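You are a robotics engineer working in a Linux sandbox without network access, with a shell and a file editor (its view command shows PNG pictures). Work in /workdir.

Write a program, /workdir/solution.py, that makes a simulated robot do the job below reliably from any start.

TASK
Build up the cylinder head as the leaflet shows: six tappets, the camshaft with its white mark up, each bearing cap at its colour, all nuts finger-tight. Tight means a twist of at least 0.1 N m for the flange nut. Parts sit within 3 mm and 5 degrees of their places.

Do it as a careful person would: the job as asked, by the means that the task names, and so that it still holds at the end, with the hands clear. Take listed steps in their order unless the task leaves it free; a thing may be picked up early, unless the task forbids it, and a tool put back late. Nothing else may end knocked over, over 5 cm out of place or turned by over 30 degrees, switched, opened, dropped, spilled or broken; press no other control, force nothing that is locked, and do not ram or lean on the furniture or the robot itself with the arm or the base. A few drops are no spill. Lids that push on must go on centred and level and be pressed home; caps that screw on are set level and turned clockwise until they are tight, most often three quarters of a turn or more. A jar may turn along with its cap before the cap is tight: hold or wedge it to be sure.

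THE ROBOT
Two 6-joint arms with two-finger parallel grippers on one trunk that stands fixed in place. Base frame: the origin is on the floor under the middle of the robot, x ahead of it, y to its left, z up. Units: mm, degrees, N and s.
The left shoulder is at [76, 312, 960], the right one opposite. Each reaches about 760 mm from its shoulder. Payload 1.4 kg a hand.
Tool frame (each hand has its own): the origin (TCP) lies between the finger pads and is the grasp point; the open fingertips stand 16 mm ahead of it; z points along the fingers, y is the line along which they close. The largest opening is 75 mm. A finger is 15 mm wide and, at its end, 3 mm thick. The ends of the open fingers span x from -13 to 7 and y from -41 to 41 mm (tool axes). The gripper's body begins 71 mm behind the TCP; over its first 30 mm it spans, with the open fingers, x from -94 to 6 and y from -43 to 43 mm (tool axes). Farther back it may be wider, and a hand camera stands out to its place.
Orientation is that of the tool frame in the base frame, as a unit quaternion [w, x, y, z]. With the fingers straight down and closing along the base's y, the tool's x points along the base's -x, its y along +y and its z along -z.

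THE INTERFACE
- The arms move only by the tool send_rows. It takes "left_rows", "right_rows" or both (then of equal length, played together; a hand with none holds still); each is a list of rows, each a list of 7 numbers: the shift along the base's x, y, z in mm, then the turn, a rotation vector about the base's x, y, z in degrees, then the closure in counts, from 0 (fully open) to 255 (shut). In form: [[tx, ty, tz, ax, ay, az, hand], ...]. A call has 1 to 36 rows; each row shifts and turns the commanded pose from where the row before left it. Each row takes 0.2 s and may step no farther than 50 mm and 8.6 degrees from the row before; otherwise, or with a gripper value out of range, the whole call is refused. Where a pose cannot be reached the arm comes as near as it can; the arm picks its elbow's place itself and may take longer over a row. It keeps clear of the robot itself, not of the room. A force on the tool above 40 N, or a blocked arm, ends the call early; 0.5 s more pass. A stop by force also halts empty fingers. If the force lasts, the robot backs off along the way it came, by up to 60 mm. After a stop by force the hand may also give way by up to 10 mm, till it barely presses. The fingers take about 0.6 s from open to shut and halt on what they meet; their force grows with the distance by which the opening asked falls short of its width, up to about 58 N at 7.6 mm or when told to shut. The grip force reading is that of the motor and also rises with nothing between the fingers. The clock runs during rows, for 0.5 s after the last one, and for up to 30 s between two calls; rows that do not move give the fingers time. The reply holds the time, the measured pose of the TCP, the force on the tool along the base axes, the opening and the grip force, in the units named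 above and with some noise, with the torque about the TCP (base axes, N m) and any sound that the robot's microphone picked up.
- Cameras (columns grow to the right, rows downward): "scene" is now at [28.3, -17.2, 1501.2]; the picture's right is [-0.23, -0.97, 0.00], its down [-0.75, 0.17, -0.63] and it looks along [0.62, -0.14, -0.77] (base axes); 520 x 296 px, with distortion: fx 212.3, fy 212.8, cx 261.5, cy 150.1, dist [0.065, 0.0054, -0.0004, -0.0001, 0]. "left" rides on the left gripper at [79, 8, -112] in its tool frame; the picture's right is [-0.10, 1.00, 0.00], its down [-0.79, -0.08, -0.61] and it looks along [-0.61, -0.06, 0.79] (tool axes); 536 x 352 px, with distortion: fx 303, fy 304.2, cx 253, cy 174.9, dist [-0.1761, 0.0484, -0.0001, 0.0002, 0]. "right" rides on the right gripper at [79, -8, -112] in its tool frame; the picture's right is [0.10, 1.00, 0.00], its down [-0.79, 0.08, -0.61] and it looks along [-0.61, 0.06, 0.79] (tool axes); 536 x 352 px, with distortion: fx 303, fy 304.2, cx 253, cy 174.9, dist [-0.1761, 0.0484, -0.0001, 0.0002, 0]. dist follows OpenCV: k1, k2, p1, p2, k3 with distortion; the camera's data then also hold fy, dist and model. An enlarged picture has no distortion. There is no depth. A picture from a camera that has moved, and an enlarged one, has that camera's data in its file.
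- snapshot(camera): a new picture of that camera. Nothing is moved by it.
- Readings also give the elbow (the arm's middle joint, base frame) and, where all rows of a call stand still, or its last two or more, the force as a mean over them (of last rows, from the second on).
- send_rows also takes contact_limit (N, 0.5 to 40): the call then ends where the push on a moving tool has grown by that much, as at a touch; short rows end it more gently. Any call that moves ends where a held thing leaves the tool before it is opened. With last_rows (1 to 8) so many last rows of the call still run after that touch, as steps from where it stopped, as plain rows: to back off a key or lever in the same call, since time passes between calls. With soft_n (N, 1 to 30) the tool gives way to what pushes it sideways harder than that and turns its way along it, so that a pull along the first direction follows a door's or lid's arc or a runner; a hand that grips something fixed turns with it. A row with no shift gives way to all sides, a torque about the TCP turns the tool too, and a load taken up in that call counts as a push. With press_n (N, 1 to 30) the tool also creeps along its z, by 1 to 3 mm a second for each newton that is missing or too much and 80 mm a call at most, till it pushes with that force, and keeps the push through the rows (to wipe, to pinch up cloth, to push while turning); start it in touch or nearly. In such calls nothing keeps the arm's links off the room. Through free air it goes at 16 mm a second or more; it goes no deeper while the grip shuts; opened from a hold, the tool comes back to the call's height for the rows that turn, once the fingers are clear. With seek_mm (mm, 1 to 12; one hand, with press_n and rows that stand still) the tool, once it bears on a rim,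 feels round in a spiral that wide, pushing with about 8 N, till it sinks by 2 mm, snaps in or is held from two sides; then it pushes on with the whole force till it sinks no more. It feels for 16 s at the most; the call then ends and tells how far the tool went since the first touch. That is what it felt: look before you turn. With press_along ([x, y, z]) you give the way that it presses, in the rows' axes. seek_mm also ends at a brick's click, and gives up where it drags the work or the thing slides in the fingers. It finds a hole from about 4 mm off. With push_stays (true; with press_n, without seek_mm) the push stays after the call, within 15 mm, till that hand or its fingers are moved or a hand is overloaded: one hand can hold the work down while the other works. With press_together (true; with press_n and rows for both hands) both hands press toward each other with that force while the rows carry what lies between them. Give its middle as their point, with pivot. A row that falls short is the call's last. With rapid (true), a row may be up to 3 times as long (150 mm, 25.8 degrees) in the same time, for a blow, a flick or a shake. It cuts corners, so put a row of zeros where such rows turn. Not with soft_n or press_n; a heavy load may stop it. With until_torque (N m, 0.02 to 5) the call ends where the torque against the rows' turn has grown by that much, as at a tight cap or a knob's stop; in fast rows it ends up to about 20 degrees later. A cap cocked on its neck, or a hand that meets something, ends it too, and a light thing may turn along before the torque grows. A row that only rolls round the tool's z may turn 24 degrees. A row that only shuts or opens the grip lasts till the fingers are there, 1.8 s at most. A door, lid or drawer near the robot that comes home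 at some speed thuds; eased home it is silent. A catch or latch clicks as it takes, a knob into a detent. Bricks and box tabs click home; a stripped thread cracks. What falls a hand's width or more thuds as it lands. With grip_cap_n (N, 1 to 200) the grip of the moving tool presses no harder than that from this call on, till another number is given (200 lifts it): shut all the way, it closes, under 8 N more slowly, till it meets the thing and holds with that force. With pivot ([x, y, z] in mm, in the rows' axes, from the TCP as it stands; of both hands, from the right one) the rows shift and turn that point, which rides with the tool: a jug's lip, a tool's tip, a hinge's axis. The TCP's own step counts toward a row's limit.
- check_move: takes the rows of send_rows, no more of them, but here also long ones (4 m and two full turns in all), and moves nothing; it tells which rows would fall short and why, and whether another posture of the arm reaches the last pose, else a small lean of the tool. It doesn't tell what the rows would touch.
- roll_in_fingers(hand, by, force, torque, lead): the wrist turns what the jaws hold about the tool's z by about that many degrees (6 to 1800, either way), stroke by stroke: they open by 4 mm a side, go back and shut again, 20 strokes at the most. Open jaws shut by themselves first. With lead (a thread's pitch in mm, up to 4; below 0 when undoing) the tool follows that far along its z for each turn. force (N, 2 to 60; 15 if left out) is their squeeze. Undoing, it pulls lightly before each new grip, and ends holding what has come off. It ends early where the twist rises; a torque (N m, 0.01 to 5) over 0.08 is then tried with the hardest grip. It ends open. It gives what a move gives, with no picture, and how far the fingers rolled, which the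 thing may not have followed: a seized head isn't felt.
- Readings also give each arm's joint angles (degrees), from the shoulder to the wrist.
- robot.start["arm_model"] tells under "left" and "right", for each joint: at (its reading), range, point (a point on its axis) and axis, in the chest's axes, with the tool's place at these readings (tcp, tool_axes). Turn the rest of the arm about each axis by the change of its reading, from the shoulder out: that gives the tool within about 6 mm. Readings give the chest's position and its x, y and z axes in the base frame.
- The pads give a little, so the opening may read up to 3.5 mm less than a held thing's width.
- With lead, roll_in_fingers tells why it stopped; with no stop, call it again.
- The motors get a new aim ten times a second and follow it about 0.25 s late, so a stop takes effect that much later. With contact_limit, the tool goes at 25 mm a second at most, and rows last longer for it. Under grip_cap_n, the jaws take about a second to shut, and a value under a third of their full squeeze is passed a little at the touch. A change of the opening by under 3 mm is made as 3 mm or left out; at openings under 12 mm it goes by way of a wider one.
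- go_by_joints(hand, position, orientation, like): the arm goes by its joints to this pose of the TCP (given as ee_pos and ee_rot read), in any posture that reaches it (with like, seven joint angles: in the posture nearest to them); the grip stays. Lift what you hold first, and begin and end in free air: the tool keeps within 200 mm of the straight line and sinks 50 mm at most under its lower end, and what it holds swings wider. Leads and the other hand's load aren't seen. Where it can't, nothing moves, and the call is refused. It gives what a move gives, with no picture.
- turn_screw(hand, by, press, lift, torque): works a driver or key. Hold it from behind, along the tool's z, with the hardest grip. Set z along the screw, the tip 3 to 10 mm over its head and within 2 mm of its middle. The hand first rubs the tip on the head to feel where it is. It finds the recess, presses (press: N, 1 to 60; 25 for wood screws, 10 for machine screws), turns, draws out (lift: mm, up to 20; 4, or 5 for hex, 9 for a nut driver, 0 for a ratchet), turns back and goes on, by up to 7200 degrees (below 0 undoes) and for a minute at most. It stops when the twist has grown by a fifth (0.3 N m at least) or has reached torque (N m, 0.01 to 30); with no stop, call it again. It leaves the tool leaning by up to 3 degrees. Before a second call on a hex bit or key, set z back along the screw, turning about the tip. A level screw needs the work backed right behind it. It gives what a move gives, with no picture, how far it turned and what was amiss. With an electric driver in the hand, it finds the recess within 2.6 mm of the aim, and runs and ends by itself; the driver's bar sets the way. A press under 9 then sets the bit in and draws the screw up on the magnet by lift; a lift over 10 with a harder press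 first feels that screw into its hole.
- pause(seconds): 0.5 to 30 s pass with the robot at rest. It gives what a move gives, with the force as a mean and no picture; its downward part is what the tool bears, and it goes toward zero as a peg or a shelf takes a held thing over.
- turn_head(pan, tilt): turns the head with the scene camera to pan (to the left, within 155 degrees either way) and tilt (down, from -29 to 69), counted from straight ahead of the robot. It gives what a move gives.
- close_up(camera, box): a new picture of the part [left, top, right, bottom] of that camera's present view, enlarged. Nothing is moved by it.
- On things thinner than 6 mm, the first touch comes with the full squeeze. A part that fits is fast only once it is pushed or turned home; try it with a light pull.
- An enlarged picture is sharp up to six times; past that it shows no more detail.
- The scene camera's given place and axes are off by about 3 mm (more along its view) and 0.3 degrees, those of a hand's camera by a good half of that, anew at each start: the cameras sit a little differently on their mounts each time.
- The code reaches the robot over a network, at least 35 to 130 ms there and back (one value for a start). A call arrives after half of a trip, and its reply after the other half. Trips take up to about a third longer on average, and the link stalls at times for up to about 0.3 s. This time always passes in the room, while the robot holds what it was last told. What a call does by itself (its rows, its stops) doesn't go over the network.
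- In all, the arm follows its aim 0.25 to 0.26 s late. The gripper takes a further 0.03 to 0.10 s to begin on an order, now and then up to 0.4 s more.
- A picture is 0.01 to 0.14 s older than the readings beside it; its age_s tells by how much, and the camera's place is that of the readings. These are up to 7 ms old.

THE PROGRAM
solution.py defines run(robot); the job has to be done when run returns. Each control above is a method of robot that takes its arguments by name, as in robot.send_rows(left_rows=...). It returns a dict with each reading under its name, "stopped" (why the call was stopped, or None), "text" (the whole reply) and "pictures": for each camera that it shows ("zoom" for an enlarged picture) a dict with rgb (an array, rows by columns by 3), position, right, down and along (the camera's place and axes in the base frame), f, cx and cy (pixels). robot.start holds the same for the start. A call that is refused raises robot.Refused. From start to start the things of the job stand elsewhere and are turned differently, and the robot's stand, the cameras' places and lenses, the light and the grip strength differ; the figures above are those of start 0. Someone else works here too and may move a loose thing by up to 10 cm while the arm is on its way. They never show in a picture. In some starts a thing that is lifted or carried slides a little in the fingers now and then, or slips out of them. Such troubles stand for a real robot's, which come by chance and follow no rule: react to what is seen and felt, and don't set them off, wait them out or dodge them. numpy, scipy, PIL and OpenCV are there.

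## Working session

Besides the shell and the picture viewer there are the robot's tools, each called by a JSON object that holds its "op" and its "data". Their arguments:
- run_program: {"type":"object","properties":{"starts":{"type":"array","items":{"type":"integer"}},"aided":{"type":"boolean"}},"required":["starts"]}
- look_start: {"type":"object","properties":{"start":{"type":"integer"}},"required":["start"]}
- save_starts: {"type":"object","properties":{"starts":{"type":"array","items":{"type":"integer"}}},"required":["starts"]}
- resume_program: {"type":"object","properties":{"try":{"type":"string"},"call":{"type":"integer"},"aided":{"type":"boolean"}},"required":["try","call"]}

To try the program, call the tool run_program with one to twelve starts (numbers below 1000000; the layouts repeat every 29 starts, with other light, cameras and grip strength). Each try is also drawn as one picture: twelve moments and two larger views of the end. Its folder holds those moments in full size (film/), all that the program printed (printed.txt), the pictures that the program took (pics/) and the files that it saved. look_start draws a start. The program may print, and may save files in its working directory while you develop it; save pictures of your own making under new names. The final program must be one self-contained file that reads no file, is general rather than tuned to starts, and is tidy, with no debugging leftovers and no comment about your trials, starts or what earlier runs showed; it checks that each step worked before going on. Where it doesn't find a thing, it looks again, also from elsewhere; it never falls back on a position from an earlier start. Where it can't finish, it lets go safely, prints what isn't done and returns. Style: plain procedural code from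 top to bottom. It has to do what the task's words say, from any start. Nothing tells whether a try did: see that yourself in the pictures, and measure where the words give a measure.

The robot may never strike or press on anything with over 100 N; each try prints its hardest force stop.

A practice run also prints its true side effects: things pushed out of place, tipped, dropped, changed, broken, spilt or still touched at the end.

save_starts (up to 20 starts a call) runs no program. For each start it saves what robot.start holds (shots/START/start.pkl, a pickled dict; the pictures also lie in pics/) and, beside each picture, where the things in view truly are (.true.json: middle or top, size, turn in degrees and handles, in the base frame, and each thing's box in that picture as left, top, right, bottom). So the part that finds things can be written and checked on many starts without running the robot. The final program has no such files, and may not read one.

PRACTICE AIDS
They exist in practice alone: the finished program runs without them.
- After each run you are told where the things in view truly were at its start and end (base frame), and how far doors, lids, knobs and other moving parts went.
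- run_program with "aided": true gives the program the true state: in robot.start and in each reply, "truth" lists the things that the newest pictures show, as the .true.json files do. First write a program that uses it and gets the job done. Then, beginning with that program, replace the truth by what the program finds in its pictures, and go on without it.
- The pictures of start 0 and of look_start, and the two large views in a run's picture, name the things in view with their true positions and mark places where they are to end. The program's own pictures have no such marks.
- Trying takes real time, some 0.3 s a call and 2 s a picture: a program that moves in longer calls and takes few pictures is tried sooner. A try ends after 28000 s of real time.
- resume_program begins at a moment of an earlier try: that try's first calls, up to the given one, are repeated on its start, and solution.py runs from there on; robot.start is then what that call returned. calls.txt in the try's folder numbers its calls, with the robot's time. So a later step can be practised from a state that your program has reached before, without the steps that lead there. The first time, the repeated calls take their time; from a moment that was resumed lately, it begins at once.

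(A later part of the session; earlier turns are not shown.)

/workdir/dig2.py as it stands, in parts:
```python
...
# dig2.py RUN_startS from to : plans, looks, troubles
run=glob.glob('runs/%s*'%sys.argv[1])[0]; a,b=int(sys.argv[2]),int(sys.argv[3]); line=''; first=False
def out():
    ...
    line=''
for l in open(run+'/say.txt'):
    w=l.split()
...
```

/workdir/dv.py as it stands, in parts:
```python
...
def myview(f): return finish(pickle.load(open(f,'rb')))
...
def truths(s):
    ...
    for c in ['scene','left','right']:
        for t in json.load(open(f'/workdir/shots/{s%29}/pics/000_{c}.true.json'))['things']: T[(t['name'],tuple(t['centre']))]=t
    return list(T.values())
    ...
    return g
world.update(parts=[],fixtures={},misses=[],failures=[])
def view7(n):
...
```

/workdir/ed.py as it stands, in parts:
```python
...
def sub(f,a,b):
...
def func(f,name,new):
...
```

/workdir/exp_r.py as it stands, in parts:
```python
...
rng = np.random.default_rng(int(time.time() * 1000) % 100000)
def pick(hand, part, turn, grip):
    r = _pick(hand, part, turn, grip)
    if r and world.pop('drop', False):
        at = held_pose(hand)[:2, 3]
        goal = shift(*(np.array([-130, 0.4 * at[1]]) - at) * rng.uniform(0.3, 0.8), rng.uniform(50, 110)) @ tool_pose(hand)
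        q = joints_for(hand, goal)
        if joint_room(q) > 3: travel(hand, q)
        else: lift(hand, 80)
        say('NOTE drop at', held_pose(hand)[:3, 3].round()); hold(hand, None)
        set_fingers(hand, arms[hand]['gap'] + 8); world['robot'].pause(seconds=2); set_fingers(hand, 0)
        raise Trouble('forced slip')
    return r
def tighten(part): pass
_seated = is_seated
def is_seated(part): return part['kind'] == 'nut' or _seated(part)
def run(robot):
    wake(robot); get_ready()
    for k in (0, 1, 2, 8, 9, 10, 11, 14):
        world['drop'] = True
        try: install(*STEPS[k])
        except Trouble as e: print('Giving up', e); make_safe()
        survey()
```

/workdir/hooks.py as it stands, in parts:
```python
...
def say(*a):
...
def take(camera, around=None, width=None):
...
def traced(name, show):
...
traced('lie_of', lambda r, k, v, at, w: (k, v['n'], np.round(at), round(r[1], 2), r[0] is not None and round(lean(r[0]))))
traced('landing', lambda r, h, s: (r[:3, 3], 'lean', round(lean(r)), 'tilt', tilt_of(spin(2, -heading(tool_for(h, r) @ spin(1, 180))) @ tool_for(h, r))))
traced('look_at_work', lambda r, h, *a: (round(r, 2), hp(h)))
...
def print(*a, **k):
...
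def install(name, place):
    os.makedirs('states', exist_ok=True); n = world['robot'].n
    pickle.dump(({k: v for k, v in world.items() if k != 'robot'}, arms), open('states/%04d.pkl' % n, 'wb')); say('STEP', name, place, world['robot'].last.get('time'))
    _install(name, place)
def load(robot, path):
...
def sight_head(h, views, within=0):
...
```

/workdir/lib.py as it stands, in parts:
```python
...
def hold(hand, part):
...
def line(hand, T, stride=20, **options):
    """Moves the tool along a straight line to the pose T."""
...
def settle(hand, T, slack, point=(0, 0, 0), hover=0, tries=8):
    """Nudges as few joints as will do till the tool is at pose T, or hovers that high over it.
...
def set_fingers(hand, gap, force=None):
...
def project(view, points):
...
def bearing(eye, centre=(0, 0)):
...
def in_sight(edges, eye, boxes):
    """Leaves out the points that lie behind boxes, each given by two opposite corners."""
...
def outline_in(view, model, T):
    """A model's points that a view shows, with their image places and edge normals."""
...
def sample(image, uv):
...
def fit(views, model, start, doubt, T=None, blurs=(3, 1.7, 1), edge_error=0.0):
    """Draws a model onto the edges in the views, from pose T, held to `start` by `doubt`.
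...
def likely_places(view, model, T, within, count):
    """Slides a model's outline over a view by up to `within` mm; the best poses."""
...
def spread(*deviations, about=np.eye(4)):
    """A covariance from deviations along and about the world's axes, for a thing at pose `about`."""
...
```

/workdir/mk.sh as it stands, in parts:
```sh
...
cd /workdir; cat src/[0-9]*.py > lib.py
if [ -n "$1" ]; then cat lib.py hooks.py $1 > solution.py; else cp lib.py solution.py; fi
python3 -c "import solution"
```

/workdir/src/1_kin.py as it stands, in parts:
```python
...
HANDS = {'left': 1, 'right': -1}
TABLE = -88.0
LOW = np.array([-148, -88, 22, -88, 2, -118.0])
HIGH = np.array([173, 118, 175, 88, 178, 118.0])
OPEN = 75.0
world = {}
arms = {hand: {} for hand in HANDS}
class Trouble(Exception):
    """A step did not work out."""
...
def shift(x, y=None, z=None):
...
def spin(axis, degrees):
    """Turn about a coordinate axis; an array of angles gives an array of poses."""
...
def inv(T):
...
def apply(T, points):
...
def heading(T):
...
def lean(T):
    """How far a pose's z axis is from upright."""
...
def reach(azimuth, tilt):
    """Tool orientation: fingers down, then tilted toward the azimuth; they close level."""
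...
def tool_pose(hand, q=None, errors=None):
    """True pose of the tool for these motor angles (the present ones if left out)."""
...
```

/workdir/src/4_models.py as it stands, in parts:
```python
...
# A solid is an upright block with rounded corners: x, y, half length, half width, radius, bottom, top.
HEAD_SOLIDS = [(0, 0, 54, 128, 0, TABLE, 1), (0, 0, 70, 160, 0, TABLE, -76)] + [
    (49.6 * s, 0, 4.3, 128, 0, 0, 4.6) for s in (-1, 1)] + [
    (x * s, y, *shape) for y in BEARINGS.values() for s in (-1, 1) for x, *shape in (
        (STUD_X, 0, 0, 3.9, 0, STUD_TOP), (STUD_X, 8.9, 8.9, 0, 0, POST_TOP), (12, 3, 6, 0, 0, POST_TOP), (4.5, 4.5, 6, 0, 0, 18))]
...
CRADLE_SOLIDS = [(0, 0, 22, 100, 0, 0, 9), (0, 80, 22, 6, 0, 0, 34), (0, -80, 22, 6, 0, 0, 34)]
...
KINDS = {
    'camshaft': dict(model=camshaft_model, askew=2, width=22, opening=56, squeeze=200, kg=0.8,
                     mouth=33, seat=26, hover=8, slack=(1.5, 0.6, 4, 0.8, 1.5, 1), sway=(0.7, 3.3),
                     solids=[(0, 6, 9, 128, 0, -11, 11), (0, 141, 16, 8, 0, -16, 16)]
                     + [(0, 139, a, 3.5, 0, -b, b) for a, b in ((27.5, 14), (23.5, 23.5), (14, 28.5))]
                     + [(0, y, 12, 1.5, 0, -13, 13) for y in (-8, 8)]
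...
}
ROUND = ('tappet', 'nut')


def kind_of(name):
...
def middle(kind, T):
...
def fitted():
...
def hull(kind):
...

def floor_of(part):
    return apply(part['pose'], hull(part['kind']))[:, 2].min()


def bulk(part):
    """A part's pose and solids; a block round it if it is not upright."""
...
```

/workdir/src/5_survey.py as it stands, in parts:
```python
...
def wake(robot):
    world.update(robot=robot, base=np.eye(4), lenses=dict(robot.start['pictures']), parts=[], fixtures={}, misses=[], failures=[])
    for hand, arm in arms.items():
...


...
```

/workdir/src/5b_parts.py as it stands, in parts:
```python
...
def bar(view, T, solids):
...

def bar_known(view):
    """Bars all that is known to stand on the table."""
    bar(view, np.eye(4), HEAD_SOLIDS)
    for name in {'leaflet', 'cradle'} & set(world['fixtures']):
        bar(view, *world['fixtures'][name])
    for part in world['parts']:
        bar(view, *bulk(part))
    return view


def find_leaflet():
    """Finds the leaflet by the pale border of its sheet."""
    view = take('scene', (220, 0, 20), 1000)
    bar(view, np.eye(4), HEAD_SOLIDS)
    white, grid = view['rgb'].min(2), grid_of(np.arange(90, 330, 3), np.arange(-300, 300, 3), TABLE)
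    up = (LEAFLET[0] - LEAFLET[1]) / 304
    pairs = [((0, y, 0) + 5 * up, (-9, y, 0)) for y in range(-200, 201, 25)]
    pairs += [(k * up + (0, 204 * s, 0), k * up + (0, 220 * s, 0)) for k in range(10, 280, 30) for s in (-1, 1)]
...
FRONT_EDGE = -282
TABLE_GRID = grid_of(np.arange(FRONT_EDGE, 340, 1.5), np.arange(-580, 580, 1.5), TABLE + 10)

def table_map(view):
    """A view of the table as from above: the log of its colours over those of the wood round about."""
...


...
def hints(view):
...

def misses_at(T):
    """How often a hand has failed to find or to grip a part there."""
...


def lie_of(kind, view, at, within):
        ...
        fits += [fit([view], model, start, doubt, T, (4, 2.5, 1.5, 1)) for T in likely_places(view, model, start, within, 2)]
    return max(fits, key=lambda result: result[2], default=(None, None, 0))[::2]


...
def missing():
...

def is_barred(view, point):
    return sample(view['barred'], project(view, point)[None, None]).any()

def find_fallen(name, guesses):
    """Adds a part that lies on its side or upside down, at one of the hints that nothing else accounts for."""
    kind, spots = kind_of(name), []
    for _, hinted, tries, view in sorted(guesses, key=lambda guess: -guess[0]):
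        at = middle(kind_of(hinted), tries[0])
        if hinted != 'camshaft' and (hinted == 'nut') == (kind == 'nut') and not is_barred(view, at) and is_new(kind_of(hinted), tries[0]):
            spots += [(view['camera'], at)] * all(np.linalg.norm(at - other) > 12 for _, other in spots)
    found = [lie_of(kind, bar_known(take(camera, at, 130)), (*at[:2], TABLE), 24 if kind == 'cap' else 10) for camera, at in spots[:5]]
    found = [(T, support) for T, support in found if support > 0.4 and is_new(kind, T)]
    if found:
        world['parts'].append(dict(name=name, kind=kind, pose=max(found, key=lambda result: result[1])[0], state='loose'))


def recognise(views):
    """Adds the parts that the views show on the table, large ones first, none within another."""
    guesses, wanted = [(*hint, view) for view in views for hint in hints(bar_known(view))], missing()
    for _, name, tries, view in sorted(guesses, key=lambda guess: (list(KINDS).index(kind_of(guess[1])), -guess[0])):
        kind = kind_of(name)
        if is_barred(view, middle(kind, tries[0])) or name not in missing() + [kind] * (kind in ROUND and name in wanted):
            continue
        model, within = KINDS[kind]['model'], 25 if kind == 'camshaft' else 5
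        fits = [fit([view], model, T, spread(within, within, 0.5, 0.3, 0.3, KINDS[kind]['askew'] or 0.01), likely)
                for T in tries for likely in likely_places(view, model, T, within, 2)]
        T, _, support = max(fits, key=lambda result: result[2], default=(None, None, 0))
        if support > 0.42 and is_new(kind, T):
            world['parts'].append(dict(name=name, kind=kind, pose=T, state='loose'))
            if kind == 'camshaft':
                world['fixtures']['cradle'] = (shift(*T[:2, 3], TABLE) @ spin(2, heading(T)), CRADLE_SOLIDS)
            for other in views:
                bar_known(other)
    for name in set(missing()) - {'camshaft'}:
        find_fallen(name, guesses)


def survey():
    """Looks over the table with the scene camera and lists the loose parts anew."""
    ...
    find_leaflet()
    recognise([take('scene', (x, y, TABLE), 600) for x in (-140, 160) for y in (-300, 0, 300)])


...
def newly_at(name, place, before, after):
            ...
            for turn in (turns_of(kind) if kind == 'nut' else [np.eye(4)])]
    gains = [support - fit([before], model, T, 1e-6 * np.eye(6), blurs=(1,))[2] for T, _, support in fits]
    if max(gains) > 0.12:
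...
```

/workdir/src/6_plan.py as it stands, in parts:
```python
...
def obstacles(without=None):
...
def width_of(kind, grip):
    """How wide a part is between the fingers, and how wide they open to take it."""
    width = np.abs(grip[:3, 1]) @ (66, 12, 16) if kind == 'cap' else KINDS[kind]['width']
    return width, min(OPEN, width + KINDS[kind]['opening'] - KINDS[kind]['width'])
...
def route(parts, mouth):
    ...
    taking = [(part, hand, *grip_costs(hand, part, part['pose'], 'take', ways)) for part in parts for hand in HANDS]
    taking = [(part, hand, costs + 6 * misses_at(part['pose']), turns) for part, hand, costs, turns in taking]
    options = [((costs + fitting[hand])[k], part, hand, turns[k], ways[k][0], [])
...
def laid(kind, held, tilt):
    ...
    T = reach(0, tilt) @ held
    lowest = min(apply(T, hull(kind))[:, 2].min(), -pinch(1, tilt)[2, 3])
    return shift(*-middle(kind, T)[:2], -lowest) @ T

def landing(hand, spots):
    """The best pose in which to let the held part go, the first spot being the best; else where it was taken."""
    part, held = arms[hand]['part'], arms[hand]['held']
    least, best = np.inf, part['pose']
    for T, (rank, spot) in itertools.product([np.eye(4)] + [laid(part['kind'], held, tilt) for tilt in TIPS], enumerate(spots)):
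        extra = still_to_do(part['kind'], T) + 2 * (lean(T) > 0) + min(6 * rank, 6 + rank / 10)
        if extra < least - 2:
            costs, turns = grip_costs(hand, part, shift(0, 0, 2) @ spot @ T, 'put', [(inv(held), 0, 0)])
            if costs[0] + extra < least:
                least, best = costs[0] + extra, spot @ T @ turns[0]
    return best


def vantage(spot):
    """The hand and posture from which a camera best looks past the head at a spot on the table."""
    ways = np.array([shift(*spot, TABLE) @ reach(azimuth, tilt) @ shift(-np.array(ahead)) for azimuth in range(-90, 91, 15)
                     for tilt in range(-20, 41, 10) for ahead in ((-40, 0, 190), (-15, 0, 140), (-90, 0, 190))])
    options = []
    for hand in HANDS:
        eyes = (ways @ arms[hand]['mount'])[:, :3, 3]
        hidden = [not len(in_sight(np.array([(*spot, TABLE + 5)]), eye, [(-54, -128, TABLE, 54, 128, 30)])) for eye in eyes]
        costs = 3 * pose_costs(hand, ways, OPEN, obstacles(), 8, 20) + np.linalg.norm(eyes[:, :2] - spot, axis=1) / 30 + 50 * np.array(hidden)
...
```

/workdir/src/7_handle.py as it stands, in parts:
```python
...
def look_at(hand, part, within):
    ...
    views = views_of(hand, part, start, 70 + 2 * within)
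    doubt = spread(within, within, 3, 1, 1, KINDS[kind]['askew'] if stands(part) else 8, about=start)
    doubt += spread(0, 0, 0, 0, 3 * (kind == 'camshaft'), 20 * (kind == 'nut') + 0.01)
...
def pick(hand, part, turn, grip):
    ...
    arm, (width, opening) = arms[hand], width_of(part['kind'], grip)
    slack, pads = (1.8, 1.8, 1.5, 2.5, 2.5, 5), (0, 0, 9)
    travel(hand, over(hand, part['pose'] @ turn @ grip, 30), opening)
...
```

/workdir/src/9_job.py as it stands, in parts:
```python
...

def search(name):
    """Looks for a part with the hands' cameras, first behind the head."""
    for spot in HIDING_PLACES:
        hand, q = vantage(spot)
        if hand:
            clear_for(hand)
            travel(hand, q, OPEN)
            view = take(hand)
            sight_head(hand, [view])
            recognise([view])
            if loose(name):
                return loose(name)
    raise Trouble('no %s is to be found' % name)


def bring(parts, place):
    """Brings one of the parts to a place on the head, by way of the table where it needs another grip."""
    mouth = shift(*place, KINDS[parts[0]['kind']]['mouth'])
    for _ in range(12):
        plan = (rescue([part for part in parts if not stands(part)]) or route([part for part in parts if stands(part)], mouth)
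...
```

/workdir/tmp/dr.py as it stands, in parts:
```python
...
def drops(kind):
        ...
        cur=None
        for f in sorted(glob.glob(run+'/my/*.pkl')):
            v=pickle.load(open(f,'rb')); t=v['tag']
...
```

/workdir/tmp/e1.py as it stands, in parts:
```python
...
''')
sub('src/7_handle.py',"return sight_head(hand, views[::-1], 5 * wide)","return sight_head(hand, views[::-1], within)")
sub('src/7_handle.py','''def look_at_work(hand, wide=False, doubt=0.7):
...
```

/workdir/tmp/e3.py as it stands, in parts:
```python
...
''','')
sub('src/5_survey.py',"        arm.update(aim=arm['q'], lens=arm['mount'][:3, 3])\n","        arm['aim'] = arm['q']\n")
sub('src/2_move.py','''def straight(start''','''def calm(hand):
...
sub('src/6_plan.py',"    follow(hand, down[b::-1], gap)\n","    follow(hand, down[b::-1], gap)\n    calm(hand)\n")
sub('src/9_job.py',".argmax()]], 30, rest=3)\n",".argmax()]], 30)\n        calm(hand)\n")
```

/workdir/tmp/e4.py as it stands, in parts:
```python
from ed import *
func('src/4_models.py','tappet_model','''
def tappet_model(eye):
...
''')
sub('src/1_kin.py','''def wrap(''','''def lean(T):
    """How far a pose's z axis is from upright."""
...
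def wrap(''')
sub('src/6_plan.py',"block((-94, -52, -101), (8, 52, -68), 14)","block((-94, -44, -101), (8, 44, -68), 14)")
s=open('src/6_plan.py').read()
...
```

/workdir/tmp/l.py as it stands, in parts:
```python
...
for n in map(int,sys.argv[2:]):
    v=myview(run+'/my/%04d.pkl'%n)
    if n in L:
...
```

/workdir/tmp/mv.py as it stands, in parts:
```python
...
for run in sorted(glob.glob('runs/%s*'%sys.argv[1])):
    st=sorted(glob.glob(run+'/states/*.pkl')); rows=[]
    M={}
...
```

```bash
cd /workdir && cat > tmp/e.py <<'E'
from ed import *
sub('src/1_kin.py','TABLE = -88.0\n','TABLE, PLATE = -88.0, -82.0\n')
sub('src/4_models.py','''HEAD_SOLIDS = [(0, 0, 54, 128, 0, TABLE, 1), (0, 0, 70, 160, 0, TABLE, -76)] + [
    (49.6 * s, 0, 4.3, 128, 0, 0, 4.6) for s in (-1, 1)] + [''','''HEAD_SOLIDS = [(0, 0, 54, 128, 0, TABLE, 0), (0, 0, 70, 160, 0, TABLE, PLATE)] + [
    (58 * s, y, 0, 0, 8, TABLE, PLATE + 7) for s in (-1, 1) for y in (-148, 148)] + [
    (49.6 * s, 0, 4.3, 128, 0, 0, 4.6) for s in (-1, 1)] + [''')
sub('src/4_models.py',"ROUND = ('tappet', 'nut')\n","ROUND = ('tappet', 'nut')\nPADS = (0, 0, 9)\n")
sub('src/5_survey.py',"misses=[], failures=[])","failures=[])")
P='src/5b_parts.py'
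func(P,'bar_known','''
def bar_known(view):
    """Bars all that is known to stand about, but for the head."""
    for name in {'leaflet', 'cradle'} & set(world['fixtures']):
        bar(view, *world['fixtures'][name])
    for part in world['parts']:
        bar(view, *bulk(part))
    return view


def is_barred(view, point):
    return sample(view['barred'], project(view, point)[None, None]).any()


def behind_head(point, eye):
    return not len(in_sight(np.array([point]), eye, [(-54, -128, TABLE, 54, 128, 0)]))
''')
func(P,'is_barred','') if 0 else None
s=open('/workdir/'+P).read(); i=s.rindex('def is_barred'); j=s.index('def find_fallen'); open('/workdir/'+P,'w').write(s[:i]+s[j:])
func(P,'table_map','''
def mapped(view, image, grid):
    """An image of a view at the points of a grid, and which of them it shows."""
    uv = project(view, grid)
    inside = (uv > 1).all(2) & (uv < np.array(view['barred'].shape[::-1]) - 2).all(2)
    return sample(image, uv), inside & (apply(inv(view['pose']), grid)[..., 2] > 60) & (sample(view['barred'], uv) == 0)


def table_map(view):
    """A view of the table as from above: the log of its colours over those of the wood round about."""
    colours, inside = mapped(view, view['rgb'], TABLE_GRID)
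    colours[~inside] = np.median(colours[inside], 0) if inside.any() else 0
    wood = cv2.medianBlur((colours * 255).astype(np.uint8), 61) / np.float32(255)
    return np.log((colours + 0.03) / (wood + 0.03)) * inside[..., None]
''')
func(P,'peaks','''
def peaks(score, least, apart, grid=TABLE_GRID):
    """Places on a grid where a score is highest round about."""
    tops = (score == cv2.dilate(score, np.ones((apart, apart)))) & (score > least)
    return sorted(zip(score[tops], grid[tops]), key=lambda peak: -peak[0])[:12]
''')
func(P,'misses_at','''
def level_at(points):
    """The height of the deck, the plate or the table at these places."""
    x, y = np.abs(points[..., 0]), np.abs(points[..., 1])
    return np.where((x < 54) & (y < 128), 0, np.where((x < 70) & (y < 160), PLATE, TABLE))


def changes(view, first):
    """Guesses at fallen parts, by where a view shows edges that the first one from there did not."""
    now, then = (cv2.morphologyEx(each['smooth'], cv2.MORPH_GRADIENT, np.ones((3, 3))).max(2) for each in (view, first))
    view, ground = bar_known(dict(view, barred=0 * view['barred'])), TABLE_GRID.copy()
    ground[..., 2] = level_at(ground) + 10
    fresh = np.maximum(now - cv2.dilate(then, np.ones((3, 3))), 0) * (view['barred'] == 0)
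    score, inside = mapped(view, cv2.GaussianBlur(fresh, (0, 0), 5), ground)
    return [(score, at, view, first) for score, at in peaks(score * inside, 0.008, 21, ground) if not behind_head(at, view['pose'][:3, 3])]


def support_in(view, kind, T):
    return fit([view], KINDS[kind]['model'], T, 1e-6 * np.eye(6), blurs=(1,))[2]


def misses_at(kind, T):
    """How often a hand has failed to find or to grip a part there."""
    return sum(np.linalg.norm((apply(tool, PADS) - middle(kind, T))[:2]) < 14 for _, tool in world['failures'])
''')
sub(P,'''    return max(fits, key=lambda result: result[2], default=(None, None, 0))[::2]
''','''    shown = [len(outline_in(view, model, T)[0]) / len(model(apply(inv(T), view['pose'][:3, 3]))) for T, _, _ in fits]
    return max([(T, support * min(1, 1.4 * share)) for (T, _, support), share in zip(fits, shown)], key=lambda result: result[1], default=(None, 0))
''')
func(P,'is_new','')
func(P,'find_fallen','''
def find_fallen(name, guesses):
    """Adds a part that lies in any way at one of the guesses: a score, a point, a view and, if there is one, an earlier view."""
    kind, tried, found = kind_of(name), [], []
    for _, at, view, first in sorted(guesses, key=lambda guess: -guess[0]):
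        if len(tried) == 5 or is_barred(bar_known(view), at) or any(np.linalg.norm(at - other) < 15 for other in tried):
            continue
        tried.append(at)
        T, support = lie_of(kind, bar_known(take(view['camera'], at, 130)), (*at[:2], level_at(at)), 26 if kind == 'cap' else 12)
        if support > (0.36 if first else 0.48) and misses_at(kind, T) < 3:
            gain = support_in(view, kind, T) - support_in(first, kind, T) if first else 1
            found += [(support + gain, T)] * (gain > 0.12)
    if found:
        world['parts'].append(dict(name=name, kind=kind, pose=max(found, key=lambda result: result[0])[1], state='loose'))
''')
func(P,'recognise','''
def recognise(views):
    """Adds the parts that the views show standing on the table, large ones first, none within another. Returns the guesses."""
    for view in views:
        bar(view, np.eye(4), HEAD_SOLIDS)
    guesses, wanted = [(*hint, view) for view in views for hint in hints(bar_known(view))], missing()
    for _, name, tries, view in sorted(guesses, key=lambda guess: (list(KINDS).index(kind_of(guess[1])), -guess[0])):
        kind = kind_of(name)
        if is_barred(view, middle(kind, tries[0])) or name not in (wanted if kind in ROUND else missing()):
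            continue
        model, within = KINDS[kind]['model'], 25 if kind == 'camshaft' else 5
        fits = [fit([view], model, T, spread(within, within, 0.5, 0.3, 0.3, KINDS[kind]['askew'] or 0.01), likely)
                for T in tries for likely in likely_places(view, model, T, within, 2)]
        T, _, support = max(fits, key=lambda result: result[2], default=(None, None, 0))
        if support > 0.42 and T[0, 3] > FRONT_EDGE + 8 and misses_at(kind, T) < 3 and clearance(T[None, None, :3, 3], obstacles())[0] > 5:
            world['parts'].append(dict(name=name, kind=kind, pose=T, state='loose'))
            if kind == 'camshaft':
                world['fixtures']['cradle'] = (shift(*T[:2, 3], TABLE) @ spin(2, heading(T)), CRADLE_SOLIDS)
            for other in views:
                bar_known(other)
    return guesses
''')
sub(P,'''    recognise([take('scene', (x, y, TABLE), 600) for x in (-140, 160) for y in (-300, 0, 300)])
''','''    views = [take('scene', (x, y, TABLE), 600) for x in (-140, 160) for y in (-300, 0, 300)]
    recognise(views)
    for name in missing():
        if name != 'camshaft':
            find_fallen(name, [guess for pair in zip(views, world.setdefault('first views', views)) for guess in changes(*pair)])
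''')
sub(P,"support - fit([before], model, T, 1e-6 * np.eye(6), blurs=(1,))[2] for","support - support_in(before, kind, T) for")
sub(P,"    recognise(views)\n    for name","    recognise(views)\n    firsts = world.setdefault('first views', views)\n    for name")
sub(P,"zip(views, world.setdefault('first views', views))","zip(views, firsts)")
# plan
P='src/6_plan.py'
sub(P,"(66, 12, 16)","(66, 12, 13.5)")
sub(P,"misses_at(part['pose'])","misses_at(part['kind'], part['pose'])")
sub(P,"""hidden = [not len(in_sight(np.array([(*spot, TABLE + 5)]), eye, [(-54, -128, TABLE, 54, 128, 30)])) for eye in eyes]""","""hidden = [behind_head((*spot, TABLE - 25), eye) for eye in eyes]""")
func(P,'rescue','''
def any_grip(hand, part, T):
    """The cost and the tool pose of the grip from which a part, lying at pose T, is best set upright."""
    kind, around = part['kind'], obstacles(part)
    at, tips = apply(T, (0, 0, 3)) if kind == 'nut' else middle(kind, T), np.radians(TIPS)
    lowest = np.maximum(floor_of(kind, T) + 1.5, at[2] - 5.6 * (np.cos(tips) + np.abs(np.sin(tips))))
    on_end = kind in ROUND and not 30 < lean(T) < 150
    azimuths = bearing(T[:2, 0 if on_end or kind == 'cap' else 2]) + np.arange(0, 360, 5 if on_end else 90)
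    poses = shift(*at[:2], 0) @ spin(2, azimuths[:, None]) @ np.array([pinch(low, tilt) for low, tilt in zip(lowest, TIPS)])
    costs = np.array([pose_costs(hand, row, width_of(kind, inv(T) @ row[0])[1], around, 4, 25) for row in poses])
    costs += still_to_do(kind, reach(0, TIPS[1:-2, None, None]) @ inv(poses) @ T).min(0)
    costs += 30 * np.abs(poses[..., :3, 1] @ T[:3, 2]) * (kind == 'tappet')
    return costs.min(), poses.reshape(-1, 4, 4)[costs.argmin()]


def rescue(parts):
    """Like route, but takes a part in any way, so as to leave it on a free spot as nearly upright as can be."""
    options = [(*any_grip(hand, part, part['pose']), part, hand) for part in parts for hand in HANDS]
    cost, tool, part, hand = min(options, key=lambda option: option[0], default=(np.inf, None, None, None))
    return (part, hand, np.eye(4), inv(part['pose']) @ tool, free_spots(part)) if np.isfinite(cost) else None
''')
func(P,'landing','''
def landing(hand, spots):
    """The best pose in which to let the held part go, on the first spot if that is handy; else where it was taken."""
    part, held = arms[hand]['part'], arms[hand]['held']
    kind, options = part['kind'], []
    lies = np.array([np.eye(4)] + [laid(kind, held, tilt) for tilt in TIPS] * bool(spots))
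    for rank, spot in enumerate(spots):
        poses = spot @ attitudes(kind, 'put')[0][:, None] @ lies
        costs = pose_costs(hand, shift(0, 0, 2) @ poses @ inv(held), width_of(kind, inv(held))[1], obstacles(), 6, 25)
        costs += still_to_do(kind, lies) + 2 * (lean(lies) > 0) + 6 * (rank > 0)
        options += [(row.min(), T[row.argmin()]) for row, T in zip(costs, poses) if np.isfinite(row.min())]
        if any(cost < 12 for cost, _ in options):
            break
    options.sort(key=lambda option: option[0])
    if options and lean(options[0][1]) > 40:
        options = [(cost + min(min(any_grip(other, part, T)[0] for other in HANDS), 200), T) for cost, T in options[:150:3]]
    return min(options, key=lambda option: option[0], default=(0, part['pose']))[1]
''')
sub('src/4_models.py','''def floor_of(part):
    return apply(part['pose'], hull(part['kind']))[:, 2].min()''','''def floor_of(kind, T):
    return apply(T, hull(kind))[:, 2].min()''')
sub(P,"min(apply(T, hull(kind))[:, 2].min(), -pinch","min(floor_of(kind, T), -pinch")
# handle
P='src/7_handle.py'
sub(P,"floor_of(part)","floor_of(kind, start)")
sub(P,'''    doubt = spread(within, within, 3, 1, 1,''','''    ahead = [(other, inv(views[0]['pose']) @ other['pose']) for other in world['parts'] if other['state'] == 'loose']
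    for other, T in ahead:
        if 30 < T[2, 3] < (inv(views[0]['pose']) @ start)[2, 3] - 15 and other['kind'] != 'camshaft':
            bar(views[0], *bulk(other))
    doubt = spread(within, within, 3, 1, 1,''')
func(P,'pick','''
def pick(hand, part, turn, grip):
    """Takes a part, unless it turns out to lie otherwise than was thought.

    `grip` is the tool's pose in the part's frame once that is turned by `turn`."""
    arm, (width, opening) = arms[hand], width_of(part['kind'], grip)

    def goal():
        return part['pose'] @ turn @ grip

    world['failures'].append((hand, goal()))
    travel(hand, over(hand, goal(), 30), opening)
    if not look_at(hand, part, 15):
        world['failures'].pop()
        return False
    for height in (21, 0) if opening < width + 14 else (0,):
        line(hand, shift(0, 0, height) @ goal(), 6)
        look_at(hand, part, 3)
        settle(hand, shift(0, 0, height) @ goal(), (1.8, 1.8, 1.5, 2.5, 2.5, 5), PADS, tries=4)
    if abs(set_fingers(hand, 0, KINDS[part['kind']]['squeeze']) - width) > 5:
        raise Trouble('the fingers have missed the %s' % part['name'])
    world['failures'].pop()
    arm['held'] = shift((apply(inv(tool_pose(hand)) @ goal(), PADS) - PADS) * (1, 0, 1)) @ inv(grip)
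    arm['load_at'] = middle(part['kind'], arm['held'])
    part.update(state='held', pose=part['pose'] @ turn)
    hold(hand, part)
    lift(hand)
    look_at_load(hand, views_of(hand, part, held_pose(hand), 70), 1.5)
    return True
''')
s=open('/workdir/src/8_nuts.py').read(); open('/workdir/src/8_nuts.py','w').write(s.replace('(0, 0, 9)','PADS'))
func('src/9_job.py','search','''
def search(name):
    """Looks for a part with the hands' cameras, first behind the head."""
    for spot in HIDING_PLACES:
        hand, q = vantage(spot)
        if hand:
            clear_for(hand)
            travel(hand, q, OPEN)
            view = take(hand)
            sight_head(hand, [view])
            guesses = [(score, middle(kind_of(hinted), tries[0]), view, None) for score, hinted, tries, _ in recognise([view])
                       if hinted != 'camshaft' and (hinted == 'nut') == (name == 'nut')]
            if not loose(name) and name != 'camshaft':
                find_fallen(name, guesses)
            if loose(name):
                return loose(name)
    world['failures'].clear()
    raise Trouble('no %s is to be found' % name)
''')
sub('hooks.py',"traced('landing'","traced('find_fallen', lambda r, n, g: (n, len(g), [(round(float(x[0]), 3), x[1].round().tolist()) for x in sorted(g, key=lambda x: -x[0])[:4]], [middle(p['kind'], p['pose']).round() for p in world['parts'][-1:]]))\ntraced('landing'")
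sub('hooks.py',"{k: v for k, v in world.items() if k != 'robot'}","{k: v for k, v in world.items() if k not in ('robot', 'first views')}")
E
python3 tmp/e.py; ./mk.sh exp_r.py; grep -n "misses'\]\|is_new" src/*
cat > tmp/a.py <<'E'
# offline: replay the surveys of a run
from dv import *
import sys,re,time
run=glob.glob('runs/%s*'%sys.argv[1])[0]
st=sorted(glob.glob(run+'/states/*.pkl')); ns=[int(l.split()[0][1:-1]) for l in open(run+'/say.txt') if ' recognise ' in l]
have=sorted(int(f[-8:-4]) for f in glob.glob(run+'/my/*.pkl')); meta={n:pickle.load(open(run+'/my/%04d.pkl'%n,'rb')) for n in have}
sc=[n for n in have if meta[n]['camera']=='scene']
f0=meta[8]['f']; tiles=[n for n in sc if all(n+k in meta and abs(meta[n+k]['f']-meta[8+k]['f'])<1 and abs(meta[n+k]['centre']-meta[8+k]['centre']).max()<1 for k in range(6))]
del meta
first=[myview(run+'/my/%04d.pkl'%(8+k)) for k in range(6)]
for n in tiles[1:]:
    w,a=pickle.load(open([f for f in st if int(f[-8:-4])<=n+14][-1],'rb')); world.update(w); world['failures']=[]; world['parts']=fitted()
    views=[myview(run+'/my/%04d.pkl'%(n+k)) for k in range(6)]; recognise(views)
    lib.take=lambda c,at,wd: dict(min(views,key=lambda v:np.linalg.norm(project(v,at)-(260,148))),barred=np.zeros((296,520),'u1')) 
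    o=''
    for name in missing():
        g=[x for p in zip(views,first) for x in changes(*p)]; k=len(world['parts']); find_fallen(name,g)
        o+=' %s %s -> %s;'%(name,[(int(1000*x[0]),*x[1].round().astype(int).tolist()) for x in sorted(g,key=lambda x:-x[0])[:2]],[(*middle(p['kind'],p['pose']).round().astype(int).tolist(),round(lean(p['pose']))) for p in world['parts'][k:]])
    if o: print(n,o.replace(', ',','),flush=True)
E
(./py tmp/a.py 032_start66 > tmp/o1 & ./py tmp/a.py 032_start78 >tmp/o2; wait); cat tmp/o1; uniq -f1 tmp/o2
```

```text
Traceback (most recent call last):
  File "/workdir/tmp/a.py", line 17, in <module>
    g=[x for p in zip(views,first) for x in changes(*p)]; k=len(world['parts']); find_fallen(name,g)
                                                                                 ~~~~~~~~~~~^^^^^^^^
  File "/workdir/lib.py", line 1071, in find_fallen
    found += [(support + gain, T)] * (gain > 0.12)
             ~~~~~~~~~~~~~~~~~~~~~~^~~~~~~~~~~~~~~
TypeError: can't multiply sequence by non-int of type 'numpy.bool'
Traceback (most recent call last):
  File "/workdir/tmp/a.py", line 17, in <module>
    g=[x for p in zip(views,first) for x in changes(*p)]; k=len(world['parts']); find_fallen(name,g)
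                                                                                 ~~~~~~~~~~~^^^^^^^^
  File "/workdir/lib.py", line 1068, in find_fallen
    T, support = lie_of(kind, bar_known(take(view['camera'], at, 130)), (*at[:2], level_at(at)), 26 if kind == 'cap' else 12)
                 ~~~~~~^^^^^^^^^^^^^^^^^^^^^^^^^^^^^^^^^^^^^^^^^^^^^^^^^^^^^^^^^^^^^^^^^^^^^^^^^^^^^^^^^^^^^^^^^^^^^^^^^^^^^^
  File "/workdir/lib.py", line 1036, in lie_of
    for rest in rests(kind):
                ~~~~~^^^^^^
  File "/workdir/lib.py", line 797, in rests
    turns = range(0, 360, 15) if tipped % 180 else {'tappet': (0,), 'nut': (0, 20, 40), 'cap': range(0, 180, 12)}[kind]
                                                   ~~~~~~~~~~~~~~~~~~~~~~~~~~~~~~~~~~~~~~~~~~~~~~~~~~~~~~~~~~~~~~^^^^^^
KeyError: 'camshaft'
```

```bash
cd /workdir && wc -l src/*.py && cat mk.sh && cat src/5_survey.py
```

```text
  193 src/1_kin.py
  190 src/2_move.py
  211 src/3_see.py
  222 src/4_models.py
   81 src/5_survey.py
  228 src/5b_parts.py
  292 src/6_plan.py
  199 src/7_handle.py
   81 src/8_nuts.py
  154 src/9_job.py
 1851 total
#!/bin/bash
# mk.sh [experiment.py]: builds lib.py (dev import) and solution.py
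cd /workdir; cat src/[0-9]*.py > lib.py
if [ -n "$1" ]; then cat lib.py hooks.py $1 > solution.py; else cp lib.py solution.py; fi
python3 -c "import solution"


# ---------------------------------------------------------------- finding the things

def paint(rgb, colour):
    """How plainly pixels show a mark's colour, from 0 to 1."""
    r, g, b = np.moveaxis(np.log(rgb + 0.03), -1, 0)
    lead = {'red': r - g - 0.35, 'yellow': np.minimum(g - b - 0.5, 0.8 - r + g), 'blue': b - r - 0.15}[colour]
    return np.clip(lead / 0.4, 0, 1)


def head_guesses(view):
    """Poses at which the head's six colour marks would match the view."""
    grid = np.stack(np.meshgrid(np.arange(330, 800, 2.5), np.arange(-330, 330, 2.5), [826.0], indexing='ij'), -1)[:, :, 0]
    guesses = []
    for yaw in (0, -5, 5, -10, 10):
        score = np.mean([np.sqrt(paint(sample(view['rgb'], project(view, grid + apply(spin(2, yaw), (x, y, z)))), colour))
                         for colour, y in BEARINGS.items() for x, z in ((-33.3, 16.2), (-49.2, 4.7))], 0)
        score = cv2.GaussianBlur(score, (0, 0), 1.5)
        guesses.append((score.max(), shift(grid.reshape(-1, 3)[score.argmax()]) @ spin(2, yaw)))
    return [T for score, T in sorted(guesses, key=lambda guess: -guess[0])[:2]]


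def wake(robot):
    world.update(robot=robot, base=np.eye(4), lenses=dict(robot.start['pictures']), parts=[], fixtures={}, failures=[])
    for hand, arm in arms.items():
        arm.update(errors=ERROR_MEAN.copy(), doubt=np.diag(ERROR_SPREAD ** 2), part=None, load=0.0, load_at=np.zeros(3), asked=OPEN,
                   lead=np.array([-LEAD, LEAD]), kick=np.array([KICK, KICK]),
                   mount=inv(read_pose(robot.start, hand)) @ camera_in_base(robot.start['pictures'][hand]))
    note(robot.start)
    for arm in arms.values():
        arm['aim'] = arm['q']


def parked(hand):
    return inverse(hand, shift(230, 500 * HANDS[hand], 1020) @ reach(0, 0))


def find_head():
    """Finds the head with the scene camera and makes its frame the world's."""
    for pan, tilt in ((0, 57), (10, 52), (-10, 52), (0, 62)):
        note(world['robot'].turn_head(pan=pan, tilt=tilt))
        take('scene')
        for guess in head_guesses(take('scene', (540, 0, 830), 900)):
            T, _, support = find([take('scene', guess[:3, 3] - (0, 0, 20), 400)], head_model, guess, spread(10, 10, 6, 0.3, 0.3, 4), 12)
            if support > 0.45:
                world.update(base=inv(T), scene=inv(T) @ world['scene'], fixtures={'robot': (inv(T), ROBOT_SOLIDS)})
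                return
    raise Trouble('the cylinder head is not in sight')


def find_fingers(hand):
    """Sets the hand camera's mount by where the open fingers show in its picture."""
    view = take(hand, apply(tool_pose(hand), (5, 0, 5)), 130)
    view['barred'][:] = 0
    T, _, support = find([view], fingers_model, view['tool'], spread(2.5, 2.5, 2.5, 0.1, 0.1, 0.1), 6)
    if support > 0.5:
        arms[hand]['mount'] = inv(T) @ view['tool'] @ arms[hand]['mount']
    return support > 0.5


def sight_head(hand, views, within=0):
    """Refines an arm's errors from views of the head, all taken where the arm now stands."""
    arm = arms[hand]
    camera = camera_pose(hand)
    J = np.array([six(camera @ inv(camera_pose(hand, arm['errors'] + d))) for d in 0.01 * np.eye(30)]).T / 0.01
    doubt = J @ arm['doubt'] @ J.T
    if within:
        rolls = [camera @ spin(2, a) @ inv(camera) for a in ((0, -3, 3, -6, 6) if within > 20 else (0,))]
        T, left, support = find(views, head_model, np.eye(4), doubt, within, rolls)
    else:
        T, left, support = fit(views, head_model, np.eye(4), doubt, blurs=(5, 3, 1.7, 1), edge_error=0.6)
    if support < 0.4:
        return support
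    gain, truly = arm['doubt'] @ J.T @ inv(doubt), inv(T) @ camera
    for _ in range(3):
        arm['errors'] = arm['errors'] + gain @ six(camera_pose(hand) @ inv(truly))
    arm['doubt'] = arm['doubt'] - gain @ (doubt - left) @ gain.T
    for view in views:
        view.update(pose=camera_pose(hand), tool=tool_pose(hand))
    return support
```

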